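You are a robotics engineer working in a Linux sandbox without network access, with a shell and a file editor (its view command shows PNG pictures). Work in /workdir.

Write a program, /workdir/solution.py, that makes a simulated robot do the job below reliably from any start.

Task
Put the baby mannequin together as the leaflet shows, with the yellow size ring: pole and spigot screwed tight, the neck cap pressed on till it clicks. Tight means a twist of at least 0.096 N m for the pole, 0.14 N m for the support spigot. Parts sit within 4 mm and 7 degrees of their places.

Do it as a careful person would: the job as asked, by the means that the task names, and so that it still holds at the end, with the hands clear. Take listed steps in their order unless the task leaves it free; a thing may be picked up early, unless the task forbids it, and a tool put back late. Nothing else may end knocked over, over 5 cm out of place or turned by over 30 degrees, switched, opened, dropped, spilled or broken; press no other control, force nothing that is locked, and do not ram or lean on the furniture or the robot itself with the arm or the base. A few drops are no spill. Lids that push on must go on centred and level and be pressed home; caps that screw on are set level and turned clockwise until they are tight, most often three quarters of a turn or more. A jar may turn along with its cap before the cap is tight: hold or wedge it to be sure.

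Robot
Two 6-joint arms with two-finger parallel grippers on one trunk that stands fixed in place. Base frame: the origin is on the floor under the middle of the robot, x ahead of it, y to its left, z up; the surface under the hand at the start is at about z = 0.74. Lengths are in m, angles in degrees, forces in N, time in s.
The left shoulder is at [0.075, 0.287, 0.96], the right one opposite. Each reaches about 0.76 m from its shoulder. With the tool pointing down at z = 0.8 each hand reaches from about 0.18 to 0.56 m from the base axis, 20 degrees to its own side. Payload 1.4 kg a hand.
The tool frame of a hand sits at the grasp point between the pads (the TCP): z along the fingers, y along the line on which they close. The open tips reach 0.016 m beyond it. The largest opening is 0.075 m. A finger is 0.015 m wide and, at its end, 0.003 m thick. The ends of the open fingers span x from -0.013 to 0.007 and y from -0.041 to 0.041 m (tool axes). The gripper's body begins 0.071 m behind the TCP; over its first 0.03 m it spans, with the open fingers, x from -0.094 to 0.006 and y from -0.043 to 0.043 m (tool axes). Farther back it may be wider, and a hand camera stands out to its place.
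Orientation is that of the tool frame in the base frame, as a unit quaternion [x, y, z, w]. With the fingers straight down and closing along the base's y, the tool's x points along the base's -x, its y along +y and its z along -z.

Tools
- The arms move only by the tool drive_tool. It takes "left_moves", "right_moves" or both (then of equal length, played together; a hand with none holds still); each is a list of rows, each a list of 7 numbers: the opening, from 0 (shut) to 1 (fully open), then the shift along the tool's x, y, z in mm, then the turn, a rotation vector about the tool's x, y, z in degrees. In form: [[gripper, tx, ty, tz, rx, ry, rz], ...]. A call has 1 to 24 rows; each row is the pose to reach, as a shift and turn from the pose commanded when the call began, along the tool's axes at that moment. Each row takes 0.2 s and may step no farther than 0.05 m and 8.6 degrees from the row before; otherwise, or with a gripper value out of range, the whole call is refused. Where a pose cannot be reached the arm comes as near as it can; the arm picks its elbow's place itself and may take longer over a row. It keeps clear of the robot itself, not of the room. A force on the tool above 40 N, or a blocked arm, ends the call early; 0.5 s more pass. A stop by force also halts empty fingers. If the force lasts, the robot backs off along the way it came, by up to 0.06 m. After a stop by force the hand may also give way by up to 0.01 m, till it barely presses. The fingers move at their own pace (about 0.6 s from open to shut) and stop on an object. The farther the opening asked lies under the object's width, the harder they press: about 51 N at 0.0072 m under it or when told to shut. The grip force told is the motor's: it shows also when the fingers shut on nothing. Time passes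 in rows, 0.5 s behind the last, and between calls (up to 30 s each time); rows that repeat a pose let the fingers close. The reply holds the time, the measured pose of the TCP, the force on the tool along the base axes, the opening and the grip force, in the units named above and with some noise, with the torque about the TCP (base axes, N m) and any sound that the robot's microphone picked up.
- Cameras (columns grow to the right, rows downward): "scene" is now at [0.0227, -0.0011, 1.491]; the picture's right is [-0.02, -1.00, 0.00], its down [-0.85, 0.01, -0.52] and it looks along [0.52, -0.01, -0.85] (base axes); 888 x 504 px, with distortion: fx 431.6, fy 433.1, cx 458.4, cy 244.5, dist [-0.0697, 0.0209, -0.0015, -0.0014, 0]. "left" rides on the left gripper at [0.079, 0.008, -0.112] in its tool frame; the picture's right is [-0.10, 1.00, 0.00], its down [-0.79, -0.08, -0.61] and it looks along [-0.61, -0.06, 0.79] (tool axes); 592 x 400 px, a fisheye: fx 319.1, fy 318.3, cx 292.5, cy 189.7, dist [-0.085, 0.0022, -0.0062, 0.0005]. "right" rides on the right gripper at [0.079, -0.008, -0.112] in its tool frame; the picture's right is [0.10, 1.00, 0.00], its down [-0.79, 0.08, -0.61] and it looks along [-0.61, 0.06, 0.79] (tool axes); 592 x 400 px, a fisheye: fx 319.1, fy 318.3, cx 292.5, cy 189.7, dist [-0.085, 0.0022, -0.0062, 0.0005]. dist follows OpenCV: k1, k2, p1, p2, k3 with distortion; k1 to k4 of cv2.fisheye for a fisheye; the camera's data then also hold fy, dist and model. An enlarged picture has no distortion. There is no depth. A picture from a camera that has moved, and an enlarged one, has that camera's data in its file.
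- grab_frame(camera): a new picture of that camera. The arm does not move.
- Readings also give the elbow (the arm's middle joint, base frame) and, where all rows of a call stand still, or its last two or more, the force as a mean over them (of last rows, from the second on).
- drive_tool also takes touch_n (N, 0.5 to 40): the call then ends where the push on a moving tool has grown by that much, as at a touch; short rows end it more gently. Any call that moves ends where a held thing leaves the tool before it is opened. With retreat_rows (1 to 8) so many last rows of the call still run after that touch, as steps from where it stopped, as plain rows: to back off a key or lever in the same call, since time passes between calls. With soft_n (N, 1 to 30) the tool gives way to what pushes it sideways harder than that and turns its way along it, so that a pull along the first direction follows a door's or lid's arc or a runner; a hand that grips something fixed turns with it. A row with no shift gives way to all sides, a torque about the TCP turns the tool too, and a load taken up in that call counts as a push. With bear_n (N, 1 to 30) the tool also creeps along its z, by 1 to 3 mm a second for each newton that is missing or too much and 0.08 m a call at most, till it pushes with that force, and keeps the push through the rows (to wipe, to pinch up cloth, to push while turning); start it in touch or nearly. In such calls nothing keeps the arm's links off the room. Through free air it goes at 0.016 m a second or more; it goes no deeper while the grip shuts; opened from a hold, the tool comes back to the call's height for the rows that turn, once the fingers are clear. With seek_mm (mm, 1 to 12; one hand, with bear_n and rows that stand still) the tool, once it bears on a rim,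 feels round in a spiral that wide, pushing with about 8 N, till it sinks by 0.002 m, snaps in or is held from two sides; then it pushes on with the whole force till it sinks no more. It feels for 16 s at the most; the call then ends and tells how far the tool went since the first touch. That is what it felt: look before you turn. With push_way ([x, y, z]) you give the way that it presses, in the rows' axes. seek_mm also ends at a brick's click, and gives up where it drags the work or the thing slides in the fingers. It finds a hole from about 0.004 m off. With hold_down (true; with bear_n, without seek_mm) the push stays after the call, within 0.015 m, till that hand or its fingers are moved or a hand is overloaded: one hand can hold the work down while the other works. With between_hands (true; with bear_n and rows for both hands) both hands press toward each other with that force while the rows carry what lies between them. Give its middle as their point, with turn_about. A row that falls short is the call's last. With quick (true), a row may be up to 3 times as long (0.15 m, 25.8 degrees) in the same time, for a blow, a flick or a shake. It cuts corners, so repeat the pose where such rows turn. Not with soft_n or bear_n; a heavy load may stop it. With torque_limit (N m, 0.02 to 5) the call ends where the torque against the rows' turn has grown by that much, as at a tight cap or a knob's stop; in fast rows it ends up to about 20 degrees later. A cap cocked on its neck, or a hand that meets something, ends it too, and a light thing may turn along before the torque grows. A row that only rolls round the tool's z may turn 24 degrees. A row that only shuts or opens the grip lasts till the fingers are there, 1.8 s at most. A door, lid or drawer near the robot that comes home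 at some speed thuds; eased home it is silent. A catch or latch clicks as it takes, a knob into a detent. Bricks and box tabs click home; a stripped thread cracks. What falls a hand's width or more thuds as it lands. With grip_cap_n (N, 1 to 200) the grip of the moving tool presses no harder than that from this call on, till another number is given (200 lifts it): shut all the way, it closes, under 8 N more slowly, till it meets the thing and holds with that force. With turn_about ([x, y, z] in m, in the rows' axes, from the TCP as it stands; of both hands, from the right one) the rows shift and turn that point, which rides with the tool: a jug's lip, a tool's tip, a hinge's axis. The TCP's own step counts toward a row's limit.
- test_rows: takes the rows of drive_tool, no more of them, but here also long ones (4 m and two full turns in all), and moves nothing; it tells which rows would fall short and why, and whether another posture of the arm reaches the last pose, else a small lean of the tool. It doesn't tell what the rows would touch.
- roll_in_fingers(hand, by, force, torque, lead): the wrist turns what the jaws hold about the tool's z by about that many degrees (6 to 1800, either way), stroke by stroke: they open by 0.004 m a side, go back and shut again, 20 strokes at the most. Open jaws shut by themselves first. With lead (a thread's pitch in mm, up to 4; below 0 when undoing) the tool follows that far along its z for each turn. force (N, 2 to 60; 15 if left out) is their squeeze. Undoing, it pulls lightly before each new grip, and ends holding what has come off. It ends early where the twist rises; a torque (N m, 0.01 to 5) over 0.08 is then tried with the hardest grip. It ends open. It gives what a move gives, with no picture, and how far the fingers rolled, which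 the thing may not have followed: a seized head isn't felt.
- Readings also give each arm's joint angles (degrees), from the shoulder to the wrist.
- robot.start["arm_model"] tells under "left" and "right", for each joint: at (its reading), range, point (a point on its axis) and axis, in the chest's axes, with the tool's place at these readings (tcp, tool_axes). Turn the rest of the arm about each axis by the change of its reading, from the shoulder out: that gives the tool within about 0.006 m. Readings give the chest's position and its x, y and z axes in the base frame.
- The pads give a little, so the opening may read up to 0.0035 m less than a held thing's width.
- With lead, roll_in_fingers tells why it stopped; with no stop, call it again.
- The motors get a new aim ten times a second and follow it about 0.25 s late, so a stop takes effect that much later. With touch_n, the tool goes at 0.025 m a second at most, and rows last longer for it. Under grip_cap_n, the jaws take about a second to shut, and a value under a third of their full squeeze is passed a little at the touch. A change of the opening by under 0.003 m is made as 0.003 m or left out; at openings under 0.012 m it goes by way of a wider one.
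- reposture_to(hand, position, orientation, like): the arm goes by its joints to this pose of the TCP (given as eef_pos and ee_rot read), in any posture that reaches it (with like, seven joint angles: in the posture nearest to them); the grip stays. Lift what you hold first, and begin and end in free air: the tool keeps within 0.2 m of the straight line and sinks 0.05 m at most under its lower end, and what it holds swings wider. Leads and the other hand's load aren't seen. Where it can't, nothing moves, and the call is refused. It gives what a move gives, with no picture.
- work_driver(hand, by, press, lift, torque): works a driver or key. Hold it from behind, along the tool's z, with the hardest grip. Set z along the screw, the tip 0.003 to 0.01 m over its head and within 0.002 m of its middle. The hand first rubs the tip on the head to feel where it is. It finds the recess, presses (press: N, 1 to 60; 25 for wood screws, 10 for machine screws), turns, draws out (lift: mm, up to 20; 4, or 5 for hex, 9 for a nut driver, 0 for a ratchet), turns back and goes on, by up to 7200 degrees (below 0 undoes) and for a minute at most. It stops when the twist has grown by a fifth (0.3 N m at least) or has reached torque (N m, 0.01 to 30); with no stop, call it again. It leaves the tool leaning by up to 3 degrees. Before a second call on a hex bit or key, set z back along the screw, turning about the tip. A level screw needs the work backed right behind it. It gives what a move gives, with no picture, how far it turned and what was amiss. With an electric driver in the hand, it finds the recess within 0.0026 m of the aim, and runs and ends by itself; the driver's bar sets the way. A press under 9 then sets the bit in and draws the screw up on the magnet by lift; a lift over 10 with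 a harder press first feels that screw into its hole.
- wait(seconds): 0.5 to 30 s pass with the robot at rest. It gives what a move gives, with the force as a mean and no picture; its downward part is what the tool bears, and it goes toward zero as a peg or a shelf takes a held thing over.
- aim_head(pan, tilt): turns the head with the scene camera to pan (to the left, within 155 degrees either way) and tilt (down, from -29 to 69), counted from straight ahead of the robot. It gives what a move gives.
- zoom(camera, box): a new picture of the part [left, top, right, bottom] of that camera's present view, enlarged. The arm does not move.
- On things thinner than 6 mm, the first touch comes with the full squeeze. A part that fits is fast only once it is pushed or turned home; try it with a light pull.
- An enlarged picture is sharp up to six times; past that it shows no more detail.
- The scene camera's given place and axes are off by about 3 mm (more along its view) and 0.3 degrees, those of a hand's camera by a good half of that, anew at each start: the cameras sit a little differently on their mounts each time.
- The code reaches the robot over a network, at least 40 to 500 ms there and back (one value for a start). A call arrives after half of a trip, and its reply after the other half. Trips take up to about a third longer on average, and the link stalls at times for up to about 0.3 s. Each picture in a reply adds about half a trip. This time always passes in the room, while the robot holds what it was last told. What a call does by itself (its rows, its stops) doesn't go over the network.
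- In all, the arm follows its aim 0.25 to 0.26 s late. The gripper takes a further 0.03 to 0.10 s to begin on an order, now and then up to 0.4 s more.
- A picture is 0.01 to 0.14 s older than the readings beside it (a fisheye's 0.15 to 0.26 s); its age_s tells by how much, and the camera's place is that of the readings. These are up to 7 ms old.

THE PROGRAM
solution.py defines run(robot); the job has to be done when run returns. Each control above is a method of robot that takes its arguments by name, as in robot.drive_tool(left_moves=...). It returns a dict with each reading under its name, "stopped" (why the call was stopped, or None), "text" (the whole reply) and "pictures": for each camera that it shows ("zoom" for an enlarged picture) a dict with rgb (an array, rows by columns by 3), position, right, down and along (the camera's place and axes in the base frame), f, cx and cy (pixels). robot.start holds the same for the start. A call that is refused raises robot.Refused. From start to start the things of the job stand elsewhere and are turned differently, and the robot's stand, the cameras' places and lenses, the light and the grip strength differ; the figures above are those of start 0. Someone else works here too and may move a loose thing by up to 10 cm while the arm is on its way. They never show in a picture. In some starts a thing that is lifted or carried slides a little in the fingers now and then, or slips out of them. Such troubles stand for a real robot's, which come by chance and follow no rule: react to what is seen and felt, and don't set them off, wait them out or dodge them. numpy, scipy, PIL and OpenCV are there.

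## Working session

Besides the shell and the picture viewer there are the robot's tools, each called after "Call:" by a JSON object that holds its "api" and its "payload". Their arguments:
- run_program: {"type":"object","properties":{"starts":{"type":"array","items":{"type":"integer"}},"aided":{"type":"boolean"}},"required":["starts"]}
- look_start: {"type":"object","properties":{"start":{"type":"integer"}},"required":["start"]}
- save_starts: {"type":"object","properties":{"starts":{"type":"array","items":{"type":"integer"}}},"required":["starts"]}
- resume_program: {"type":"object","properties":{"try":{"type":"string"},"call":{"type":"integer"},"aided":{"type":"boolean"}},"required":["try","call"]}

Start 0 reads:
time: 0.0
left_eef_pos: [0.256, 0.0927, 1.0218]
left_ee_rot: [0.009, 1.0, -0.011, 0.004]
left_force: [-0.1, -0.7, 0.6]
left_torque: [-0.01, -0.02, -0.03]
left_width: 0.0749
left_finger_force: 0.0
left_joint angles: [40.5, 9.5, 0.0, 84.6, 84.6, 89.3, 39.5]
left_elbow: [0.1091, 0.2589, 1.22]
right_eef_pos: [0.3196, -0.2335, 1.0021]
right_ee_rot: [-0.004, 1.0, 0.004, 0.004]
right_force: [0.0, -0.2, 0.1]
right_torque: [0.0, 0.02, -0.01]
right_width: 0.0749
right_finger_force: 0.1
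right_joint angles: [12.3, 8.2, 0.0, 90.8, 80.5, 89.7, 11.7]
right_elbow: [0.116, -0.2878, 1.2211]
chest position: [-0.0001, -0.0001, 0.9601]
chest axes: [[1.0, -0.0004, 0.0], [0.0004, 1.0, 0.0], [0.0, 0.0, 1.0]]
head pan, tilt: [-0.9, 58.4]
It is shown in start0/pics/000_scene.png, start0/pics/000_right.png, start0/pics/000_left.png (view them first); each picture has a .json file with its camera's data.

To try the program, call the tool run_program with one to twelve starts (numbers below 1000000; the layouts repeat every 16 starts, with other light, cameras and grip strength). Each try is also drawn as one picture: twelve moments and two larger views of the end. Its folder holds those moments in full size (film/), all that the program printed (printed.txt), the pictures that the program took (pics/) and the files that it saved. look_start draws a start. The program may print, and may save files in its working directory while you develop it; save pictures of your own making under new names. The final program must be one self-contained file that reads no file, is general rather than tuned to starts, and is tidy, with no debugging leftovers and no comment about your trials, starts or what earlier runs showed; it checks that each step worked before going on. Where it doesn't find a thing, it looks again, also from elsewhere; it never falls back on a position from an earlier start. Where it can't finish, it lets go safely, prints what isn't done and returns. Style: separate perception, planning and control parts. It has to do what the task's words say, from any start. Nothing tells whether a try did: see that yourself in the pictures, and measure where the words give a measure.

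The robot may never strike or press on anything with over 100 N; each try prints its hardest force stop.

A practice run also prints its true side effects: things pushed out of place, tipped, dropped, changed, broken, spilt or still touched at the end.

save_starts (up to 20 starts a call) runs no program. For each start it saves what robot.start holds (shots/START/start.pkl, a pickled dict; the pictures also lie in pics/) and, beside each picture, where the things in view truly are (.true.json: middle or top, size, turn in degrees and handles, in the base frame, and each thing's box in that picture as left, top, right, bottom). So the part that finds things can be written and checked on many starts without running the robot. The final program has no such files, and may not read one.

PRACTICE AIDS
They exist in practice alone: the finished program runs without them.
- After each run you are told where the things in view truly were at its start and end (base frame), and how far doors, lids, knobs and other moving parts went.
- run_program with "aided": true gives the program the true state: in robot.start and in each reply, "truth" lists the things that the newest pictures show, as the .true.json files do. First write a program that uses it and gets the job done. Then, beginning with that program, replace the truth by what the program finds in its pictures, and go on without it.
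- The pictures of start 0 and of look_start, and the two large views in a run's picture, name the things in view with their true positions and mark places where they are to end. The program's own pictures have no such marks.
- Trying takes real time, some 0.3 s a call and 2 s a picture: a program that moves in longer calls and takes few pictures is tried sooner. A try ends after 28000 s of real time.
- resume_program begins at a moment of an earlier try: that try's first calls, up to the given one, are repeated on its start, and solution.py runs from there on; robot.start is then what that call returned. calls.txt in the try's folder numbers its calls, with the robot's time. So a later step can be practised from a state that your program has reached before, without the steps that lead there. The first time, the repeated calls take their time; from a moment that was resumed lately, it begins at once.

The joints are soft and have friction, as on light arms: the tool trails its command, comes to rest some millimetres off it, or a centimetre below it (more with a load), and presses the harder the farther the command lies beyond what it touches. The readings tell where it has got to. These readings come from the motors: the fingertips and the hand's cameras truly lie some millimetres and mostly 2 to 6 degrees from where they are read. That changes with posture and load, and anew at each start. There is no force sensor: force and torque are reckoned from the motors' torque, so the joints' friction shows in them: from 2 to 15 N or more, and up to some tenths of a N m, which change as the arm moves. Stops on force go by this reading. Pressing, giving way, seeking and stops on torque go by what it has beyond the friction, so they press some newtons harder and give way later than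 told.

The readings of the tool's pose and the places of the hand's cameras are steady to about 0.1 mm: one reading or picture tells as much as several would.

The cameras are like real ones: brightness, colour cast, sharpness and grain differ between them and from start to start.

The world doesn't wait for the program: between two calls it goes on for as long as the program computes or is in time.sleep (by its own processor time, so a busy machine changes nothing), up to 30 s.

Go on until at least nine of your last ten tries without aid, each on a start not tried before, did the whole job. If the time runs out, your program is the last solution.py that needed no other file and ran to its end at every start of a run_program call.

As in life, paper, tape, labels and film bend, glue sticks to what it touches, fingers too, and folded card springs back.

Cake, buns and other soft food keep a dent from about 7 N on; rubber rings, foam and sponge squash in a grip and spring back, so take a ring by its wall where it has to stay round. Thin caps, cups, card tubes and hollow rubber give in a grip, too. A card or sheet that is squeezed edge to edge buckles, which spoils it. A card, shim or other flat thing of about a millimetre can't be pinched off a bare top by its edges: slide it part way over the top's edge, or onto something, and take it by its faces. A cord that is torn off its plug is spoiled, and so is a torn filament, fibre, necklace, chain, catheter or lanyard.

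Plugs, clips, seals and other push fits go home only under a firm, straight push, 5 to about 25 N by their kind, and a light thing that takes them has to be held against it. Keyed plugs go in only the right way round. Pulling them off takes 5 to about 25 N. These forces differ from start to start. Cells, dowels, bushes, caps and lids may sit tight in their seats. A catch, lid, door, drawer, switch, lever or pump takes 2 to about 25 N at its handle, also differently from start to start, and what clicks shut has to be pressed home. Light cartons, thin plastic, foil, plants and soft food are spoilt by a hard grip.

```bash
cd /workdir; ls -laR . | head -50; nproc; python3 -c "import cv2, numpy, scipy; print(cv2.__version__, numpy.__version__, scipy.__version__)"
```

```text
.:
total 16
drwxr-xr-x  4 agent agent 4096 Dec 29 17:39 .
drwxr-xr-x 22 root  root  4096 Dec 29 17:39 ..
drwxr-xr-x  2 agent agent 4096 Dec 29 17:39 pics
drwxr-xr-x  3 agent agent 4096 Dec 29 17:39 start0

./pics:
total 8
drwxr-xr-x 2 agent agent 4096 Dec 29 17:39 .
drwxr-xr-x 4 agent agent 4096 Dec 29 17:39 ..

./start0:
total 12
drwxr-xr-x 3 agent agent 4096 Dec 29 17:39 .
drwxr-xr-x 4 agent agent 4096 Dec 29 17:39 ..
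drwxr-xr-x 2 agent agent 4096 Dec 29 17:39 pics

./start0/pics:
total 1428
drwxr-xr-x 2 agent agent   4096 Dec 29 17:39 .
drwxr-xr-x 3 agent agent   4096 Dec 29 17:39 ..
-rw-r--r-- 1 agent agent    275 Jan  1  1970 000_left.json
-rw-r--r-- 1 agent agent 403899 Jan  1  1970 000_left.png
-rw-r--r-- 1 agent agent    274 Jan  1  1970 000_right.json
-rw-r--r-- 1 agent agent 396319 Jan  1  1970 000_right.png
-rw-r--r-- 1 agent agent    277 Jan  1  1970 000_scene.json
-rw-r--r-- 1 agent agent 638695 Jan  1  1970 000_scene.png
2
4.12.0 2.3.5 1.16.1
```

View /workdir/start0/pics/000_scene.png

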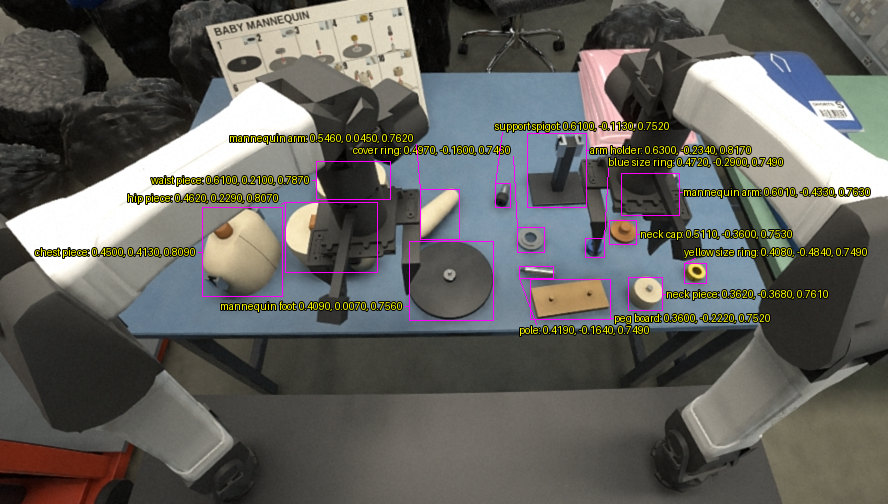

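View /workdir/start0/pics/000_right.png

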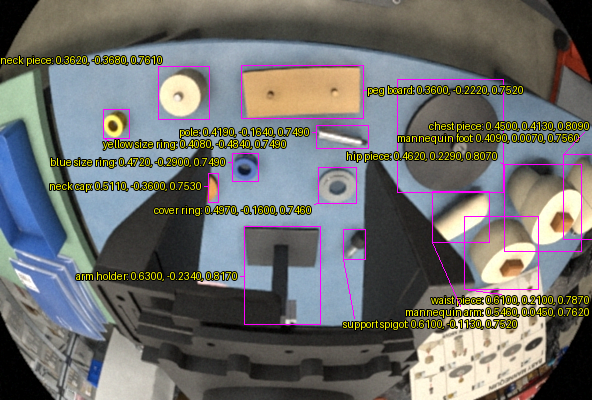

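View /workdir/start0/pics/000_left.png

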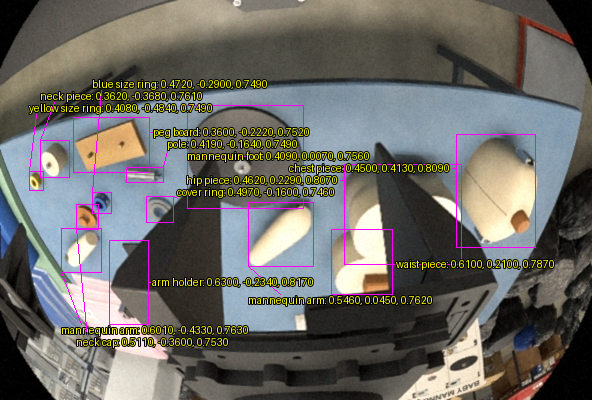

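Call:
{"api": "save_starts", "payload": {"starts": [0,1,2,3,4,5,6,7,8,9,10,11,12,13,14,15]}}

```text
shots/0: start.pkl, pics/000_scene.true.json, pics/000_right.true.json, pics/000_left.true.json
shots/1: start.pkl, pics/000_scene.true.json, pics/000_right.true.json, pics/000_left.true.json
shots/2: start.pkl, pics/000_scene.true.json, pics/000_right.true.json, pics/000_left.true.json
shots/3: start.pkl, pics/000_scene.true.json, pics/000_right.true.json, pics/000_left.true.json
shots/4: start.pkl, pics/000_scene.true.json, pics/000_right.true.json, pics/000_left.true.json
shots/5: start.pkl, pics/000_scene.true.json, pics/000_right.true.json, pics/000_left.true.json
shots/6: start.pkl, pics/000_scene.true.json, pics/000_right.true.json, pics/000_left.true.json
shots/7: start.pkl, pics/000_scene.true.json, pics/000_right.true.json, pics/000_left.true.json
shots/8: start.pkl, pics/000_scene.true.json, pics/000_right.true.json, pics/000_left.true.json
shots/9: start.pkl, pics/000_scene.true.json, pics/000_right.true.json, pics/000_left.true.json
shots/10: start.pkl, pics/000_scene.true.json, pics/000_right.true.json, pics/000_left.true.json
shots/11: start.pkl, pics/000_scene.true.json, pics/000_right.true.json, pics/000_left.true.json
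shots/12: start.pkl, pics/000_scene.true.json, pics/000_right.true.json, pics/000_left.true.json
shots/13: start.pkl, pics/000_scene.true.json, pics/000_right.true.json, pics/000_left.true.json
shots/14: start.pkl, pics/000_scene.true.json, pics/000_right.true.json, pics/000_left.true.json
shots/15: start.pkl, pics/000_scene.true.json, pics/000_right.true.json, pics/000_left.true.json
```

```bash
cd /workdir; cat start0/pics/*.json; ls -R shots | head -30
```

```text
{"position": [0.1766, 0.1041, 1.1327], "right": [0.1158, 0.993, -0.0216], "down": [0.7804, -0.0774, 0.6205], "along": [0.6146, -0.0887, -0.7839], "f": 319.1, "cx": 292.5, "cy": 189.7, "fy": 318.3, "dist": [-0.085, 0.0022, -0.0062, 0.0005], "model": "fisheye", "age_s": 0.211}{"position": [0.2399, -0.2428, 1.1141], "right": [-0.107, 0.9942, 0.0071], "down": [0.7811, 0.0797, 0.6193], "along": [0.6151, 0.0718, -0.7852], "f": 319.1, "cx": 292.5, "cy": 189.7, "fy": 318.3, "dist": [-0.085, 0.0022, -0.0062, 0.0005], "model": "fisheye", "age_s": 0.216}{"position": [0.0227, -0.0011, 1.491], "right": [-0.016, -0.9999, 0.0], "down": [-0.852, 0.0136, -0.5234], "along": [0.5233, -0.0084, -0.8521], "f": 431.6, "cx": 458.4, "cy": 244.5, "fy": 433.1, "dist": [-0.0697, 0.0209, -0.0015, -0.0014, 0], "model": "radial", "age_s": 0.042}shots:
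0
1
10
11
12
13
14
15
2
3
4
5
6
7
8
9

shots/0:
pics
start.pkl

shots/0/pics:
000_left.json
000_left.png
000_left.true.json
000_right.json
000_right.png
000_right.true.json
000_scene.json
```

```bash
cd /workdir; cat shots/0/pics/000_scene.true.json; echo; python3 -c "
import pickle
d=pickle.load(open('shots/0/start.pkl','rb'))
for k,v in d.items():
    if k=='pictures':
        for c,p in v.items(): print(c,{a:(b if a!='rgb' else b.shape) for a,b in p.items()})
    else: print(k,':',v)
"
```

```text
{"time_s": 0.0, "things": [{"name": "mannequin foot", "centre": [0.409, 0.007, 0.756], "size": [0.17, 0.17, 0.033], "yaw": 81.0, "tilt": 0, "foot_top_z": [0.74, 0.773], "box": [409, 241, 493, 320]}, {"name": "cover ring", "centre": [0.497, -0.16, 0.746], "size": [0.054, 0.054, 0.012], "yaw": -68.0, "tilt": 0, "foot_top_z": [0.74, 0.752], "box": [517, 227, 544, 252]}, {"name": "yellow size ring", "centre": [0.408, -0.484, 0.749], "size": [0.034, 0.034, 0.018], "yaw": 152.0, "tilt": 0, "foot_top_z": [0.74, 0.758], "box": [684, 263, 706, 283]}, {"name": "hip piece", "centre": [0.462, 0.229, 0.807], "size": [0.156, 0.118, 0.134], "yaw": -91.0, "tilt": 0, "foot_top_z": [0.74, 0.874], "box": [285, 202, 377, 272]}, {"name": "waist piece", "centre": [0.61, 0.21, 0.787], "size": [0.15, 0.12, 0.094], "yaw": 86.0, "tilt": 0, "foot_top_z": [0.74, 0.834], "box": [316, 161, 390, 199]}, {"name": "chest piece", "centre": [0.45, 0.413, 0.809], "size": [0.166, 0.114, 0.137], "yaw": 167.0, "tilt": 0, "foot_top_z": [0.74, 0.877], "box": [202, 207, 282, 296]}, {"name": "neck piece", "centre": [0.362, -0.368, 0.761], "size": [0.054, 0.054, 0.043], "yaw": 148.0, "tilt": 0, "foot_top_z": [0.74, 0.783], "box": [628, 277, 662, 310]}, {"name": "mannequin arm", "centre": [0.601, -0.433, 0.763], "size":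 [0.078, 0.05, 0.144], "yaw": 52.0, "tilt": 99, "foot_top_z": [0.707, 0.82], "box": [621, 173, 679, 215]}, {"name": "mannequin arm", "centre": [0.546, 0.045, 0.762], "size": [0.078, 0.05, 0.144], "yaw": -38.0, "tilt": 67, "foot_top_z": [0.698, 0.826], "box": [420, 189, 459, 239]}, {"name": "pole", "centre": [0.419, -0.164, 0.749], "size": [0.018, 0.018, 0.066], "yaw": -9.0, "tilt": 90, "foot_top_z": [0.738, 0.76], "box": [519, 266, 553, 278]}, {"name": "support spigot", "centre": [0.61, -0.113, 0.752], "size": [0.027, 0.027, 0.054], "yaw": 59.0, "tilt": 95, "foot_top_z": [0.732, 0.771], "box": [495, 183, 510, 207]}, {"name": "neck cap", "centre": [0.511, -0.36, 0.753], "size": [0.055, 0.055, 0.027], "yaw": -85.0, "tilt": 0, "foot_top_z": [0.74, 0.767], "box": [609, 220, 636, 244]}, {"name": "peg board", "centre": [0.36, -0.222, 0.752], "size": [0.14, 0.06, 0.024], "yaw": -83.0, "tilt": 0, "foot_top_z": [0.74, 0.764], "box": [530, 279, 610, 319]}, {"name": "blue size ring", "centre": [0.472, -0.29, 0.749], "size": [0.034, 0.034, 0.018], "yaw": -90.0, "tilt": 0, "foot_top_z": [0.74, 0.758], "box": [585, 238, 604, 257]}, {"name": "arm holder", "centre": [0.63, -0.234, 0.817], "size": [0.12, 0.09, 0.155], "yaw": -88.0, "tilt": 0, "foot_top_z": [0.74, 0.895], "box": [527, 133, 586, 207]}]}
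stopped : None
text : time: 0.0
left_eef_pos: [0.256, 0.0927, 1.0218]
left_ee_rot: [0.009, 1.0, -0.011, 0.004]
left_force: [-0.1, -0.7, 0.6]
left_torque: [-0.01, -0.02, -0.03]
left_width: 0.0749
left_finger_force: 0.0
left_joint angles: [40.5, 9.5, 0.0, 84.6, 84.6, 89.3, 39.5]
left_elbow: [0.1091, 0.2589, 1.22]
right_eef_pos: [0.3196, -0.2335, 1.0021]
right_ee_rot: [-0.004, 1.0, 0.004, 0.004]
right_force: [0.0, -0.2, 0.1]
right_torque: [0.0, 0.02, -0.01]
right_width: 0.0749
right_finger_force: 0.1
right_joint angles: [12.3, 8.2, 0.0, 90.8, 80.5, 89.7, 11.7]
right_elbow: [0.116, -0.2878, 1.2211]
chest position: [-0.0001, -0.0001, 0.9601]
chest axes: [[1.0, -0.0004, 0.0], [0.0004, 1.0, 0.0], [0.0, 0.0, 1.0]]
head pan, tilt: [-0.9, 58.4]
time : 0.0
left_eef_pos : [0.256, 0.0927, 1.0218]
left_ee_rot : [0.009, 1.0, -0.011, 0.004]
left_force : [-0.1, -0.7, 0.6]
left_torque : [-0.01, -0.02, -0.03]
left_width : 0.0749
left_finger_force : 0.0
left_joint angles : [40.5, 9.5, 0.0, 84.6, 84.6, 89.3, 39.5]
left_elbow : [0.1091, 0.2589, 1.22]
right_eef_pos : [0.3196, -0.2335, 1.0021]
right_ee_rot : [-0.004, 1.0, 0.004, 0.004]
right_force : [0.0, -0.2, 0.1]
right_torque : [0.0, 0.02, -0.01]
right_width : 0.0749
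right_finger_force : 0.1
right_joint angles : [12.3, 8.2, 0.0, 90.8, 80.5, 89.7, 11.7]
right_elbow : [0.116, -0.2878, 1.2211]
chest position : [-0.0001, -0.0001, 0.9601]
chest axes : [[1.0, -0.0004, 0.0], [0.0004, 1.0, 0.0], [0.0, 0.0, 1.0]]
head pan, tilt : [-0.9, 58.4]
scene {'position': array([ 2.270e-02, -1.100e-03,  1.491e+00]), 'right': array([-0.016 , -0.9999,  0.    ]), 'down': array([-0.852 ,  0.0136, -0.5234]), 'along': array([ 0.5233, -0.0084, -0.8521]), 'f': 431.6, 'cx': 458.4, 'cy': 244.5, 'fy': 433.1, 'dist': array([-0.0697,  0.0209, -0.0015, -0.0014,  0.    ]), 'model': 'radial', 'age_s': 0.042, 'rgb': (504, 888, 3)}
right {'position': array([ 0.2399, -0.2428,  1.1141]), 'right': array([-0.107 ,  0.9942,  0.0071]), 'down': array([0.7811, 0.0797, 0.6193]), 'along': array([ 0.6151,  0.0718, -0.7852]), 'f': 319.1, 'cx': 292.5, 'cy': 189.7, 'fy': 318.3, 'dist': array([-0.085 ,  0.0022, -0.0062,  0.0005]), 'model': 'fisheye', 'age_s': 0.216, 'rgb': (400, 592, 3)}
left {'position': array([0.1766, 0.1041, 1.1327]), 'right': array([ 0.1158,  0.993 , -0.0216]), 'down': array([ 0.7804, -0.0774,  0.6205]), 'along': array([ 0.6146, -0.0887, -0.7839]), 'f': 319.1, 'cx': 292.5, 'cy': 189.7, 'fy': 318.3, 'dist': array([-0.085 ,  0.0022, -0.0062,  0.0005]), 'model': 'fisheye', 'age_s': 0.211, 'rgb': (400, 592, 3)}
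arm_model : {'left': {'at': [40.5, 9.52, 0.0, 84.62, 84.63, 89.29, 39.48], 'range': [[-148.0, 173.0], [-88.0, 118.0], [0.0, 0.0], [2.0, 175.0], [-88.0, 88.0], [2.0, 178.0], [-118.0, 118.0]], 'point': [[0.06, 0.3, -0.0409], [0.0752, 0.287, 0.0], [0.0752, 0.287, 0.0], [0.1084, 0.2586, 0.2604], [0.2975, 0.0971, 0.3025], [0.3288, 0.0704, 0.2294], [0.299, 0.0953, 0.1932]], 'axis': [[0.0, 0.0, -1.0], [0.6495, 0.7604, 0.0], [0.0, 0.0, 0.0], [0.6495, 0.7604, 0.0], [0.6495, 0.7604, 0.0], [0.7602, -0.6493, 0.0214], [-0.0083, 0.0233, 0.9997]], 'slides': [False, False, False, False, False, False, False], 'tcp': [0.2561, 0.093, 0.0619], 'tool_axes': [[-0.9998, 0.0179, -0.0087], [0.0181, 0.9996, -0.0231], [0.0083, -0.0233, -0.9997]]}, 'right': {'at': [12.28, 8.15, 0.0, 90.76, 80.53, 89.69, 11.72], 'range': [[-148.0, 173.0], [-88.0, 118.0], [0.0, 0.0], [2.0, 175.0], [-88.0, 88.0], [2.0, 178.0], [-118.0, 118.0]], 'point': [[0.06, -0.3, -0.0409], [0.0795, -0.2957, 0.0], [0.0795, -0.2957, 0.0], [0.1161, -0.2878, 0.2613], [0.3617, -0.2343, 0.2826], [0.401, -0.2257, 0.209], [0.3627, -0.2339, 0.1733]], 'axis': [[0.0, 0.0, 1.0], [-0.2128, 0.9771, 0.0], [0.0, 0.0, 0.0], [-0.2128, 0.9771, 0.0], [-0.2128, 0.9771, 0.0], [-0.9771, -0.2128, -0.0097], [0.0084, 0.0074, -0.9999]], 'slides': [False, False, False, False, False, False, False], 'tcp': [0.3198, -0.2333, 0.042], 'tool_axes': [[-0.9999, -0.0098, -0.0084], [-0.0099, 0.9999, 0.0074], [0.0084, 0.0074, -0.9999]]}}
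```

```bash
cd /workdir; python3 -c "
from PIL import Image
W,H=888,504
for j in range(4):
    im=Image.new('RGB',(W*2,H*2))
    for i in range(4):
        im.paste(Image.open(f'shots/{j*4+i}/pics/000_scene.png'),((i%2)*W,(i//2)*H))
    im.save(f'/tmp/m{j}.png')
"
```

```text
(no output)
```

View /tmp/m0.png

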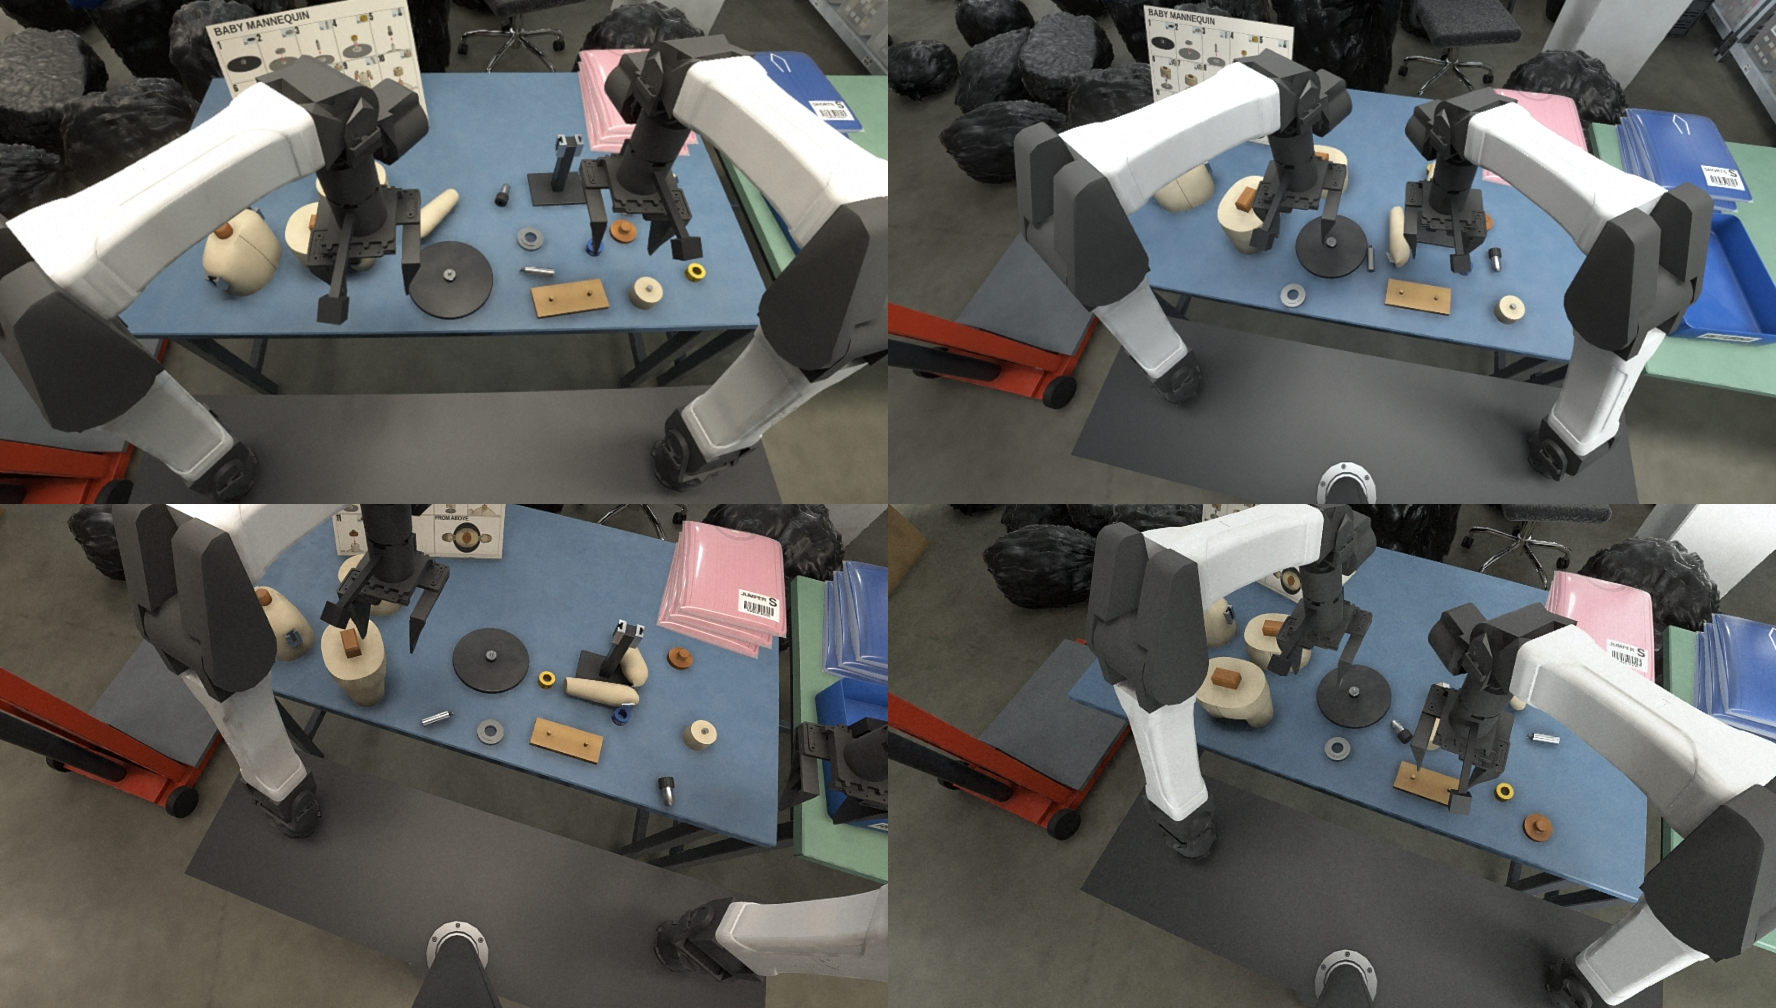

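View /tmp/m1.png

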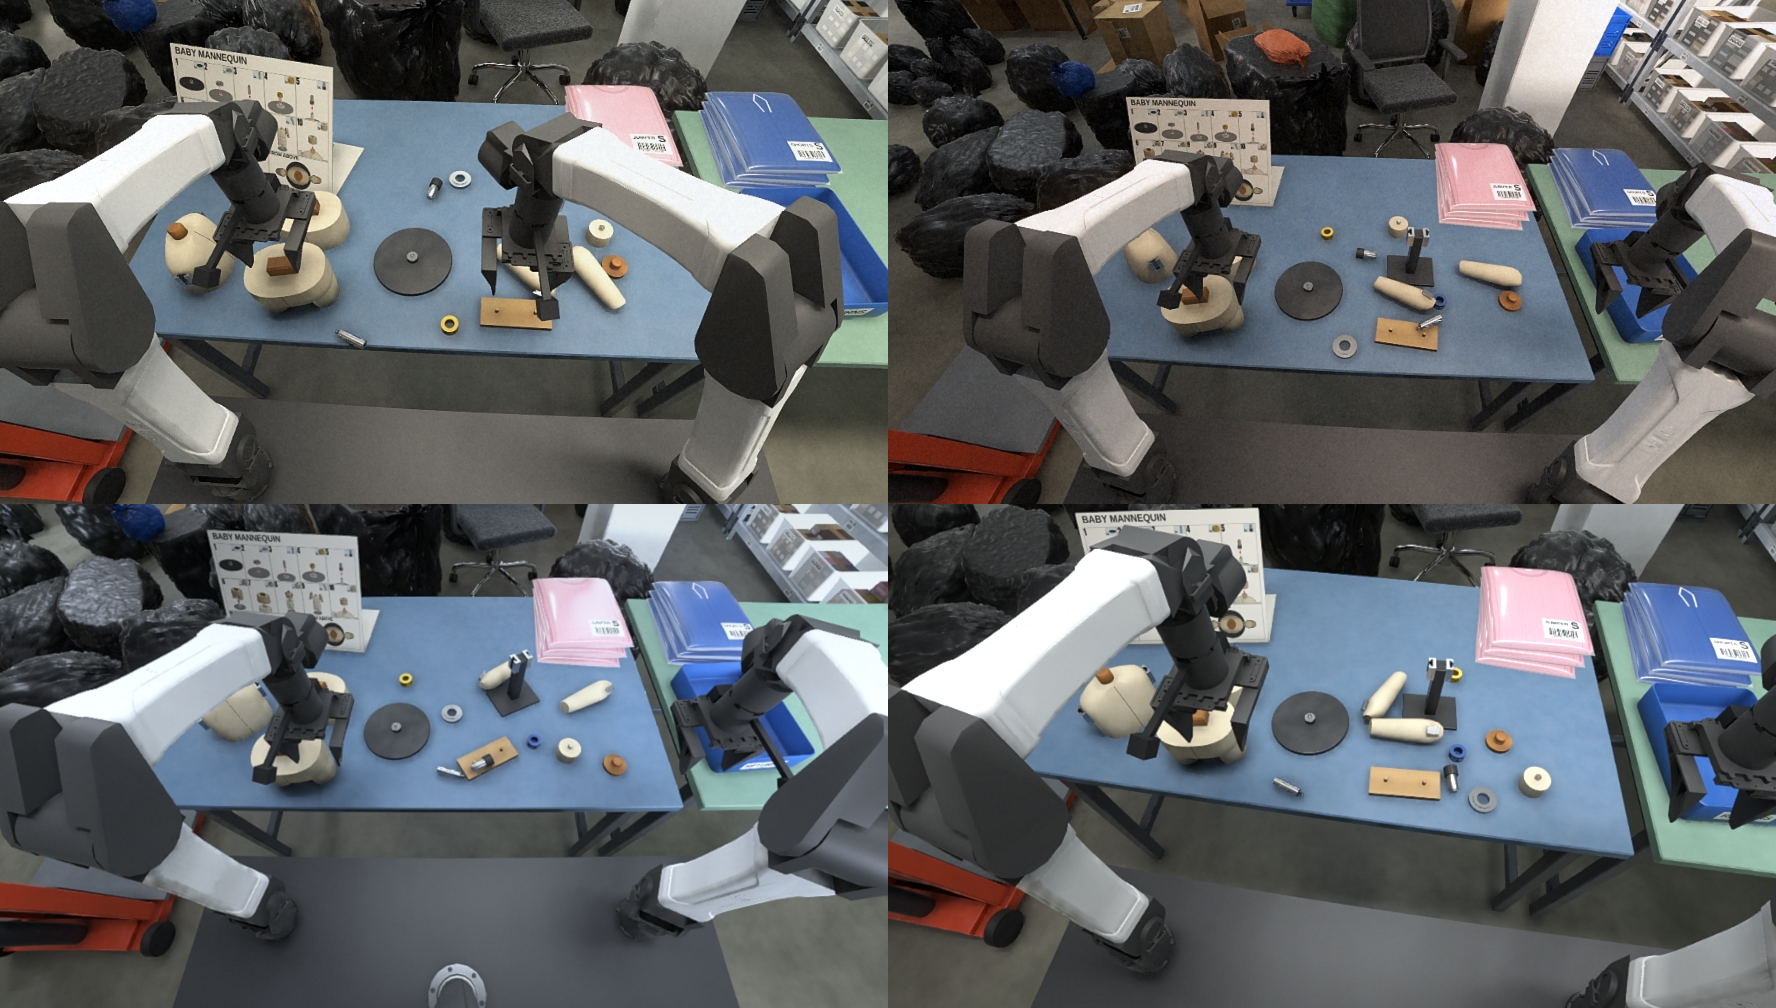

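```bash
cd /workdir; python3 -c "
import json,collections,pickle
T=collections.defaultdict(list)
for s in range(16):
    seen={}
    for c in ['scene','left','right']:
        for t in json.load(open(f'shots/{s}/pics/000_{c}.true.json'))['things']:
            seen[(t['name'],tuple(t['centre']))]=t
    for (n,c),t in seen.items(): T[n].append((s,c,t['yaw'],t['tilt']))
    d=pickle.load(open(f'shots/{s}/start.pkl','rb'))
    print(s,d['left_eef_pos'],d['right_eef_pos'],d['head pan, tilt'],d['chest position'],d['pictures']['scene']['position'])
for n,l in T.items():
    print(n); print('  '+'; '.join(f'{s}:{c[0]:.2f},{c[1]:.2f},{c[2]:.3f},y{y:.0f},t{t}' for s,c,y,t in l))
"
```

```text
0 [0.256, 0.0927, 1.0218] [0.3196, -0.2335, 1.0021] [-0.9, 58.4] [-0.0001, -0.0001, 0.9601] [ 2.270e-02 -1.100e-03  1.491e+00]
1 [0.3027, 0.1399, 0.9919] [0.3254, -0.0769, 0.9559] [10.6, 60.4] [-0.0, -0.0001, 0.9601] [0.0191 0.0121 1.4892]
2 [0.326, 0.2252, 1.0094] [0.2865, -0.4199, 0.9515] [18.1, 67.4] [-0.0002, 0.0002, 0.96] [0.0088 0.018  1.4815]
3 [0.3676, 0.2053, 0.9553] [0.2719, -0.0405, 0.9541] [20.4, 64.0] [0.0, 0.0, 0.9599] [0.0121 0.0215 1.4851]
4 [0.3489, 0.3138, 0.9539] [0.3231, -0.0771, 0.9552] [3.0, 55.5] [-0.0, -0.0001, 0.9602] [0.0254 0.0038 1.495 ]
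5 [0.3479, 0.2448, 0.9527] [0.3485, -0.4902, 0.9536] [3.0, 50.5] [0.0001, -0.0001, 0.96] [0.0305 0.0039 1.5015]
6 [0.3124, 0.2483, 0.9534] [0.2879, -0.4235, 0.9722] [0.4, 59.8] [0.0, 0.0001, 0.96] [2.0900e-02 5.0000e-04 1.4898e+00]
7 [0.3168, 0.2435, 1.0211] [0.2983, -0.4097, 1.0115] [8.9, 57.1] [-0.0001, -0.0001, 0.9599] [0.023  0.0108 1.4931]
8 [0.2612, 0.0778, 0.9825] [0.33, -0.2182, 0.9978] [-2.9, 54.6] [-0.0001, 0.0001, 0.96] [ 0.0264 -0.0036  1.4961]
9 [0.298, 0.1499, 0.9764] [0.2575, -0.0824, 1.0123] [6.9, 59.7] [-0.0002, -0.0001, 0.96] [0.0205 0.008  1.4899]
10 [0.3136, 0.1269, 0.9542] [0.2581, -0.465, 0.9523] [3.7, 59.4] [0.0001, 0.0, 0.9599] [0.0212 0.0044 1.4902]
11 [0.2656, 0.0761, 1.0101] [0.3171, -0.2386, 0.9541] [1.3, 59.7] [-0.0, 0.0, 0.9599] [0.021  0.0015 1.4899]
12 [0.3262, 0.2245, 0.954] [0.361, -0.4739, 0.9544] [22.7, 63.7] [0.0001, -0.0001, 0.9601] [0.0114 0.024  1.4854]
13 [0.3366, 0.2081, 0.9533] [0.3533, -0.4815, 0.9553] [15.9, 49.1] [-0.0002, 0.0001, 0.9599] [0.0288 0.0214 1.5034]
14 [0.3491, 0.1897, 0.9545] [0.2867, -0.4293, 0.9939] [7.0, 66.9] [-0.0, -0.0001, 0.9599] [0.0119 0.0071 1.4821]
15 [0.3194, 0.0879, 0.9551] [0.2257, -0.506, 0.9999] [11.0, 54.0] [-0.0, -0.0, 0.9599] [0.0258 0.014  1.4969]
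mannequin foot
  0:0.41,0.01,0.756,y81,t0; 1:0.43,0.12,0.756,y6,t0; 2:0.52,0.11,0.756,y-93,t0; 3:0.48,0.18,0.756,y89,t0; 4:0.49,0.13,0.756,y95,t0; 5:0.50,0.12,0.756,y-90,t0; 6:0.51,0.15,0.756,y-87,t0; 7:0.56,0.18,0.756,y86,t0; 8:0.48,0.01,0.756,y-74,t0; 9:0.50,0.06,0.756,y-99,t0; 10:0.47,0.12,0.756,y179,t0; 11:0.38,0.01,0.756,y76,t0; 12:0.51,0.23,0.756,y5,t0; 13:0.55,0.12,0.756,y-90,t0; 14:0.46,0.16,0.756,y-174,t0; 15:0.45,0.02,0.756,y-178,t0
cover ring
  0:0.50,-0.16,0.746,y-68,t0; 1:0.29,0.18,0.746,y14,t0; 2:0.35,0.06,0.746,y-22,t0; 3:0.34,0.17,0.746,y66,t0; 4:0.73,0.04,0.746,y-103,t0; 5:0.35,0.02,0.746,y27,t0; 6:0.56,0.01,0.746,y19,t0; 7:0.42,-0.19,0.746,y153,t0; 8:0.74,0.00,0.746,y77,t0; 9:0.68,0.09,0.746,y112,t0; 10:0.63,0.17,0.746,y-161,t0; 11:0.45,-0.15,0.746,y-92,t0; 12:0.35,0.23,0.746,y176,t0; 13:0.41,0.05,0.746,y-18,t0; 14:0.63,-0.24,0.746,y-4,t0; 15:0.70,-0.17,0.746,y123,t0
yellow size ring
  0:0.41,-0.48,0.749,y152,t0; 1:0.70,-0.10,0.749,y88,t0; 2:0.51,-0.02,0.749,y169,t0; 3:0.37,-0.18,0.749,y93,t0; 4:0.35,0.04,0.749,y95,t0; 5:0.68,0.09,0.749,y-60,t0; 6:0.67,0.14,0.749,y118,t0; 7:0.74,-0.13,0.749,y28,t0; 8:0.43,-0.32,0.749,y128,t0; 9:0.35,0.11,0.749,y-87,t0; 10:0.60,-0.34,0.749,y140,t0; 11:0.48,-0.46,0.749,y-16,t0; 12:0.58,0.09,0.749,y-106,t0; 13:0.54,-0.08,0.749,y-23,t0; 14:0.41,-0.29,0.749,y19,t0; 15:0.39,-0.38,0.749,y176,t0
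hip piece
  0:0.46,0.23,0.807,y-91,t0; 1:0.44,0.31,0.807,y168,t0; 2:0.39,0.36,0.807,y-144,t0; 3:0.36,0.40,0.807,y-85,t0; 4:0.40,0.35,0.807,y-80,t0; 5:0.40,0.34,0.807,y-80,t0; 6:0.39,0.37,0.807,y-87,t0; 7:0.46,0.37,0.807,y-80,t0; 8:0.47,0.24,0.807,y-84,t0; 9:0.41,0.37,0.807,y-86,t0; 10:0.41,0.32,0.807,y-88,t0; 11:0.47,0.22,0.807,y-100,t0; 12:0.40,0.42,0.807,y-78,t0; 13:0.45,0.33,0.807,y-84,t0; 14:0.49,0.38,0.807,y-82,t0; 15:0.47,0.28,0.807,y87,t0
waist piece
  0:0.61,0.21,0.787,y86,t0; 1:0.62,0.19,0.787,y89,t0; 2:0.61,0.43,0.787,y91,t0; 3:0.54,0.39,0.787,y-78,t0; 4:0.57,0.36,0.787,y-84,t0; 5:0.57,0.35,0.787,y-104,t0; 6:0.59,0.36,0.787,y79,t0; 7:0.61,0.39,0.787,y-87,t0; 8:0.66,0.24,0.787,y-101,t0; 9:0.60,0.30,0.787,y155,t0; 10:0.57,0.32,0.787,y-9,t0; 11:0.65,0.00,0.787,y-47,t0; 12:0.59,0.43,0.787,y-163,t0; 13:0.65,0.32,0.787,y-129,t0; 14:0.70,0.13,0.787,y-68,t0; 15:0.65,0.15,0.787,y93,t0
chest piece
  0:0.45,0.41,0.809,y167,t0; 1:0.52,0.53,0.809,y-53,t0; 2:0.44,0.58,0.809,y60,t0; 3:0.54,0.60,0.809,y-82,t0; 4:0.46,0.58,0.809,y14,t0; 5:0.57,0.55,0.809,y45,t0; 6:0.54,0.56,0.809,y131,t0; 7:0.53,0.59,0.809,y-34,t0; 8:0.49,0.47,0.809,y148,t0; 9:0.58,0.51,0.809,y-55,t0; 10:0.48,0.57,0.809,y42,t0; 11:0.47,0.38,0.809,y178,t0; 12:0.38,0.60,0.809,y17,t0; 13:0.55,0.56,0.809,y-150,t0; 14:0.47,0.61,0.809,y172,t0; 15:0.50,0.46,0.809,y-165,t0
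neck piece
  0:0.36,-0.37,0.761,y148,t0; 1:0.33,-0.29,0.761,y-158,t0; 2:0.48,-0.35,0.761,y138,t0; 3:0.68,-0.01,0.761,y69,t0; 4:0.57,-0.28,0.761,y77,t0; 5:0.71,-0.11,0.761,y80,t0; 6:0.44,-0.27,0.761,y156,t0; 7:0.47,-0.29,0.761,y-149,t0; 8:0.42,-0.43,0.761,y164,t0; 9:0.37,-0.26,0.761,y-94,t0; 10:0.40,-0.34,0.761,y38,t0; 11:0.46,-0.35,0.761,y-179,t0; 12:0.39,-0.25,0.761,y-157,t0; 13:0.41,-0.22,0.761,y-100,t0; 14:0.38,-0.20,0.761,y-17,t0; 15:0.45,-0.43,0.761,y173,t0
mannequin arm
  0:0.60,-0.43,0.763,y52,t99; 0:0.55,0.04,0.762,y-38,t67; 1:0.62,-0.10,0.772,y0,t74; 1:0.47,-0.03,0.761,y-62,t82; 2:0.61,-0.18,0.767,y21,t63; 2:0.50,-0.13,0.763,y20,t90; 3:0.49,-0.01,0.763,y142,t103; 3:0.57,-0.15,0.809,y-43,t12; 4:0.46,-0.25,0.762,y-145,t67; 4:0.47,-0.11,0.761,y-24,t82; 5:0.56,-0.34,0.762,y72,t67; 5:0.49,-0.12,0.763,y109,t103; 6:0.60,-0.35,0.763,y47,t99; 6:0.69,-0.12,0.763,y-123,t91; 7:0.64,0.03,0.764,y-96,t95; 7:0.56,-0.03,0.764,y28,t102; 8:0.70,-0.27,0.812,y-32,t2; 8:0.58,-0.24,0.808,y173,t15; 9:0.61,-0.32,0.762,y-141,t67; 9:0.63,-0.09,0.761,y-45,t82; 10:0.63,-0.27,0.761,y153,t77; 10:0.69,-0.01,0.763,y4,t103; 11:0.60,-0.13,0.763,y-128,t99; 11:0.45,-0.07,0.763,y101,t99; 12:0.57,-0.17,0.766,y-51,t73; 12:0.51,-0.08,0.761,y26,t77; 13:0.69,-0.31,0.762,y130,t67; 13:0.70,0.04,0.762,y-106,t67; 14:0.69,-0.18,0.761,y-175,t77; 14:0.55,-0.04,0.766,y-160,t72; 15:0.56,-0.03,0.762,y30,t67; 15:0.47,-0.28,0.761,y-101,t77
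pole
  0:0.42,-0.16,0.749,y-9,t90; 1:0.41,0.03,0.749,y-80,t90; 2:0.35,0.17,0.749,y-50,t90; 3:0.52,-0.24,0.749,y100,t90; 4:0.31,0.23,0.749,y38,t90; 5:0.41,-0.17,0.761,y-152,t90; 6:0.39,0.01,0.749,y162,t90; 7:0.39,0.19,0.749,y-110,t90; 8:0.52,-0.10,0.749,y54,t90; 9:0.42,-0.18,0.749,y157,t90; 10:0.32,-0.26,0.749,y-12,t90; 11:0.66,-0.27,0.749,y-139,t90; 12:0.51,-0.20,0.749,y-158,t90; 13:0.39,0.00,0.749,y136,t90; 14:0.32,-0.17,0.749,y-68,t90; 15:0.53,-0.39,0.749,y116,t90
support spigot
  0:0.61,-0.11,0.752,y59,t95; 1:0.45,-0.26,0.752,y-93,t95; 2:0.34,-0.30,0.752,y119,t95; 3:0.43,0.05,0.752,y133,t95; 4:0.69,0.10,0.752,y84,t95; 5:0.61,-0.02,0.752,y-14,t95; 6:0.40,-0.06,0.765,y106,t96; 7:0.46,-0.13,0.752,y-81,t95; 8:0.68,-0.14,0.752,y22,t95; 9:0.60,-0.04,0.752,y59,t95; 10:0.53,-0.31,0.752,y131,t95; 11:0.58,-0.40,0.752,y-52,t95; 12:0.36,0.28,0.752,y118,t95; 13:0.47,-0.07,0.758,y-45,t112; 14:0.67,-0.04,0.752,y2,t95; 15:0.32,-0.22,0.752,y167,t95
neck cap
  0:0.51,-0.36,0.753,y-85,t0; 1:0.56,-0.23,0.753,y14,t0; 2:0.67,-0.30,0.753,y-106,t0; 3:0.32,-0.26,0.753,y-54,t0; 4:0.50,-0.30,0.753,y83,t0; 5:0.49,-0.38,0.753,y115,t0; 6:0.41,-0.38,0.753,y-104,t0; 7:0.57,-0.23,0.753,y102,t0; 8:0.54,-0.47,0.753,y30,t0; 9:0.37,-0.39,0.753,y-99,t0; 10:0.67,-0.33,0.753,y1,t0; 11:0.36,-0.44,0.753,y-168,t0; 12:0.57,-0.24,0.753,y-123,t0; 13:0.49,-0.31,0.753,y108,t0; 14:0.52,-0.24,0.753,y95,t0; 15:0.55,-0.49,0.753,y167,t0
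peg board
  0:0.36,-0.22,0.752,y-83,t0; 1:0.33,-0.09,0.752,y-90,t0; 2:0.38,-0.09,0.752,y-90,t0; 3:0.33,-0.04,0.752,y-90,t0; 4:0.38,-0.09,0.752,y-91,t0; 5:0.39,-0.12,0.752,y-96,t0; 6:0.43,-0.07,0.752,y-61,t0; 7:0.44,-0.04,0.752,y-87,t0; 8:0.44,-0.19,0.752,y-88,t0; 9:0.35,-0.11,0.752,y-90,t0; 10:0.38,-0.09,0.752,y-90,t0; 11:0.37,-0.19,0.752,y-88,t0; 12:0.38,0.01,0.752,y-90,t0; 13:0.42,-0.09,0.752,y-91,t0; 14:0.38,-0.04,0.752,y-90,t0; 15:0.38,-0.24,0.752,y-90,t0
blue size ring
  0:0.47,-0.29,0.749,y-90,t0; 1:0.42,-0.19,0.749,y-90,t0; 2:0.47,-0.19,0.749,y-89,t0; 3:0.42,-0.14,0.749,y-90,t0; 4:0.47,-0.19,0.749,y-90,t0; 5:0.48,-0.20,0.749,y-101,t0; 6:0.47,-0.19,0.749,y-90,t0; 7:0.52,-0.14,0.749,y-90,t0; 8:0.53,-0.28,0.749,y-105,t0; 9:0.44,-0.21,0.749,y-90,t0; 10:0.56,-0.22,0.749,y-67,t0; 11:0.47,-0.29,0.749,y-90,t0; 12:0.47,-0.08,0.749,y-90,t0; 13:0.52,-0.19,0.749,y-90,t0; 14:0.47,-0.14,0.749,y-90,t0; 15:0.47,-0.34,0.749,y-90,t0
arm holder
  0:0.63,-0.23,0.817,y-88,t0; 1:0.52,-0.11,0.817,y-90,t0; 2:0.57,-0.14,0.817,y-89,t0; 3:0.52,-0.09,0.817,y-90,t0; 4:0.56,-0.15,0.817,y-85,t0; 5:0.57,-0.14,0.817,y-92,t0; 8:0.64,-0.26,0.817,y-105,t0; 10:0.64,-0.14,0.817,y-67,t0; 11:0.56,-0.23,0.817,y-88,t0; 12:0.58,-0.03,0.817,y-88,t0; 14:0.56,-0.10,0.817,y-88,t0; 15:0.51,-0.20,0.817,y-123,t0
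returns tray
  2:0.54,-0.73,0.775,y-86,t0; 5:0.54,-0.73,0.775,y-86,t0; 6:0.54,-0.73,0.775,y-86,t0; 10:0.54,-0.73,0.775,y-86,t0; 12:0.54,-0.63,0.775,y-86,t0; 13:0.59,-0.73,0.775,y-86,t0; 14:0.54,-0.68,0.775,y-86,t0
```

```bash
cd /workdir; cat > solution.py <<'EOF'
import numpy as np
from PIL import Image
def run(robot):
    print([m for m in dir(robot) if not m.startswith('_')])
    r=robot.reposture_to(hand='left',position=[0.15,0.55,1.0],orientation=[0,1,0,0]); print(r['text'])
    r=robot.reposture_to(hand='right',position=[0.15,-0.55,1.0],orientation=[0,1,0,0]); print(r['text'])
    r=robot.aim_head(pan=10,tilt=48); print(r['text'],r['pictures'].keys())
    r=robot.grab_frame(camera='scene'); print(r['text'],r['pictures'].keys())
    r=robot.zoom(camera='scene',box=[280,80,500,230]); print(r['text'],{k:(v if k!='rgb' else v.shape) for k,v in r['pictures']['zoom'].items()})
EOF
```

```text
(no output)
```

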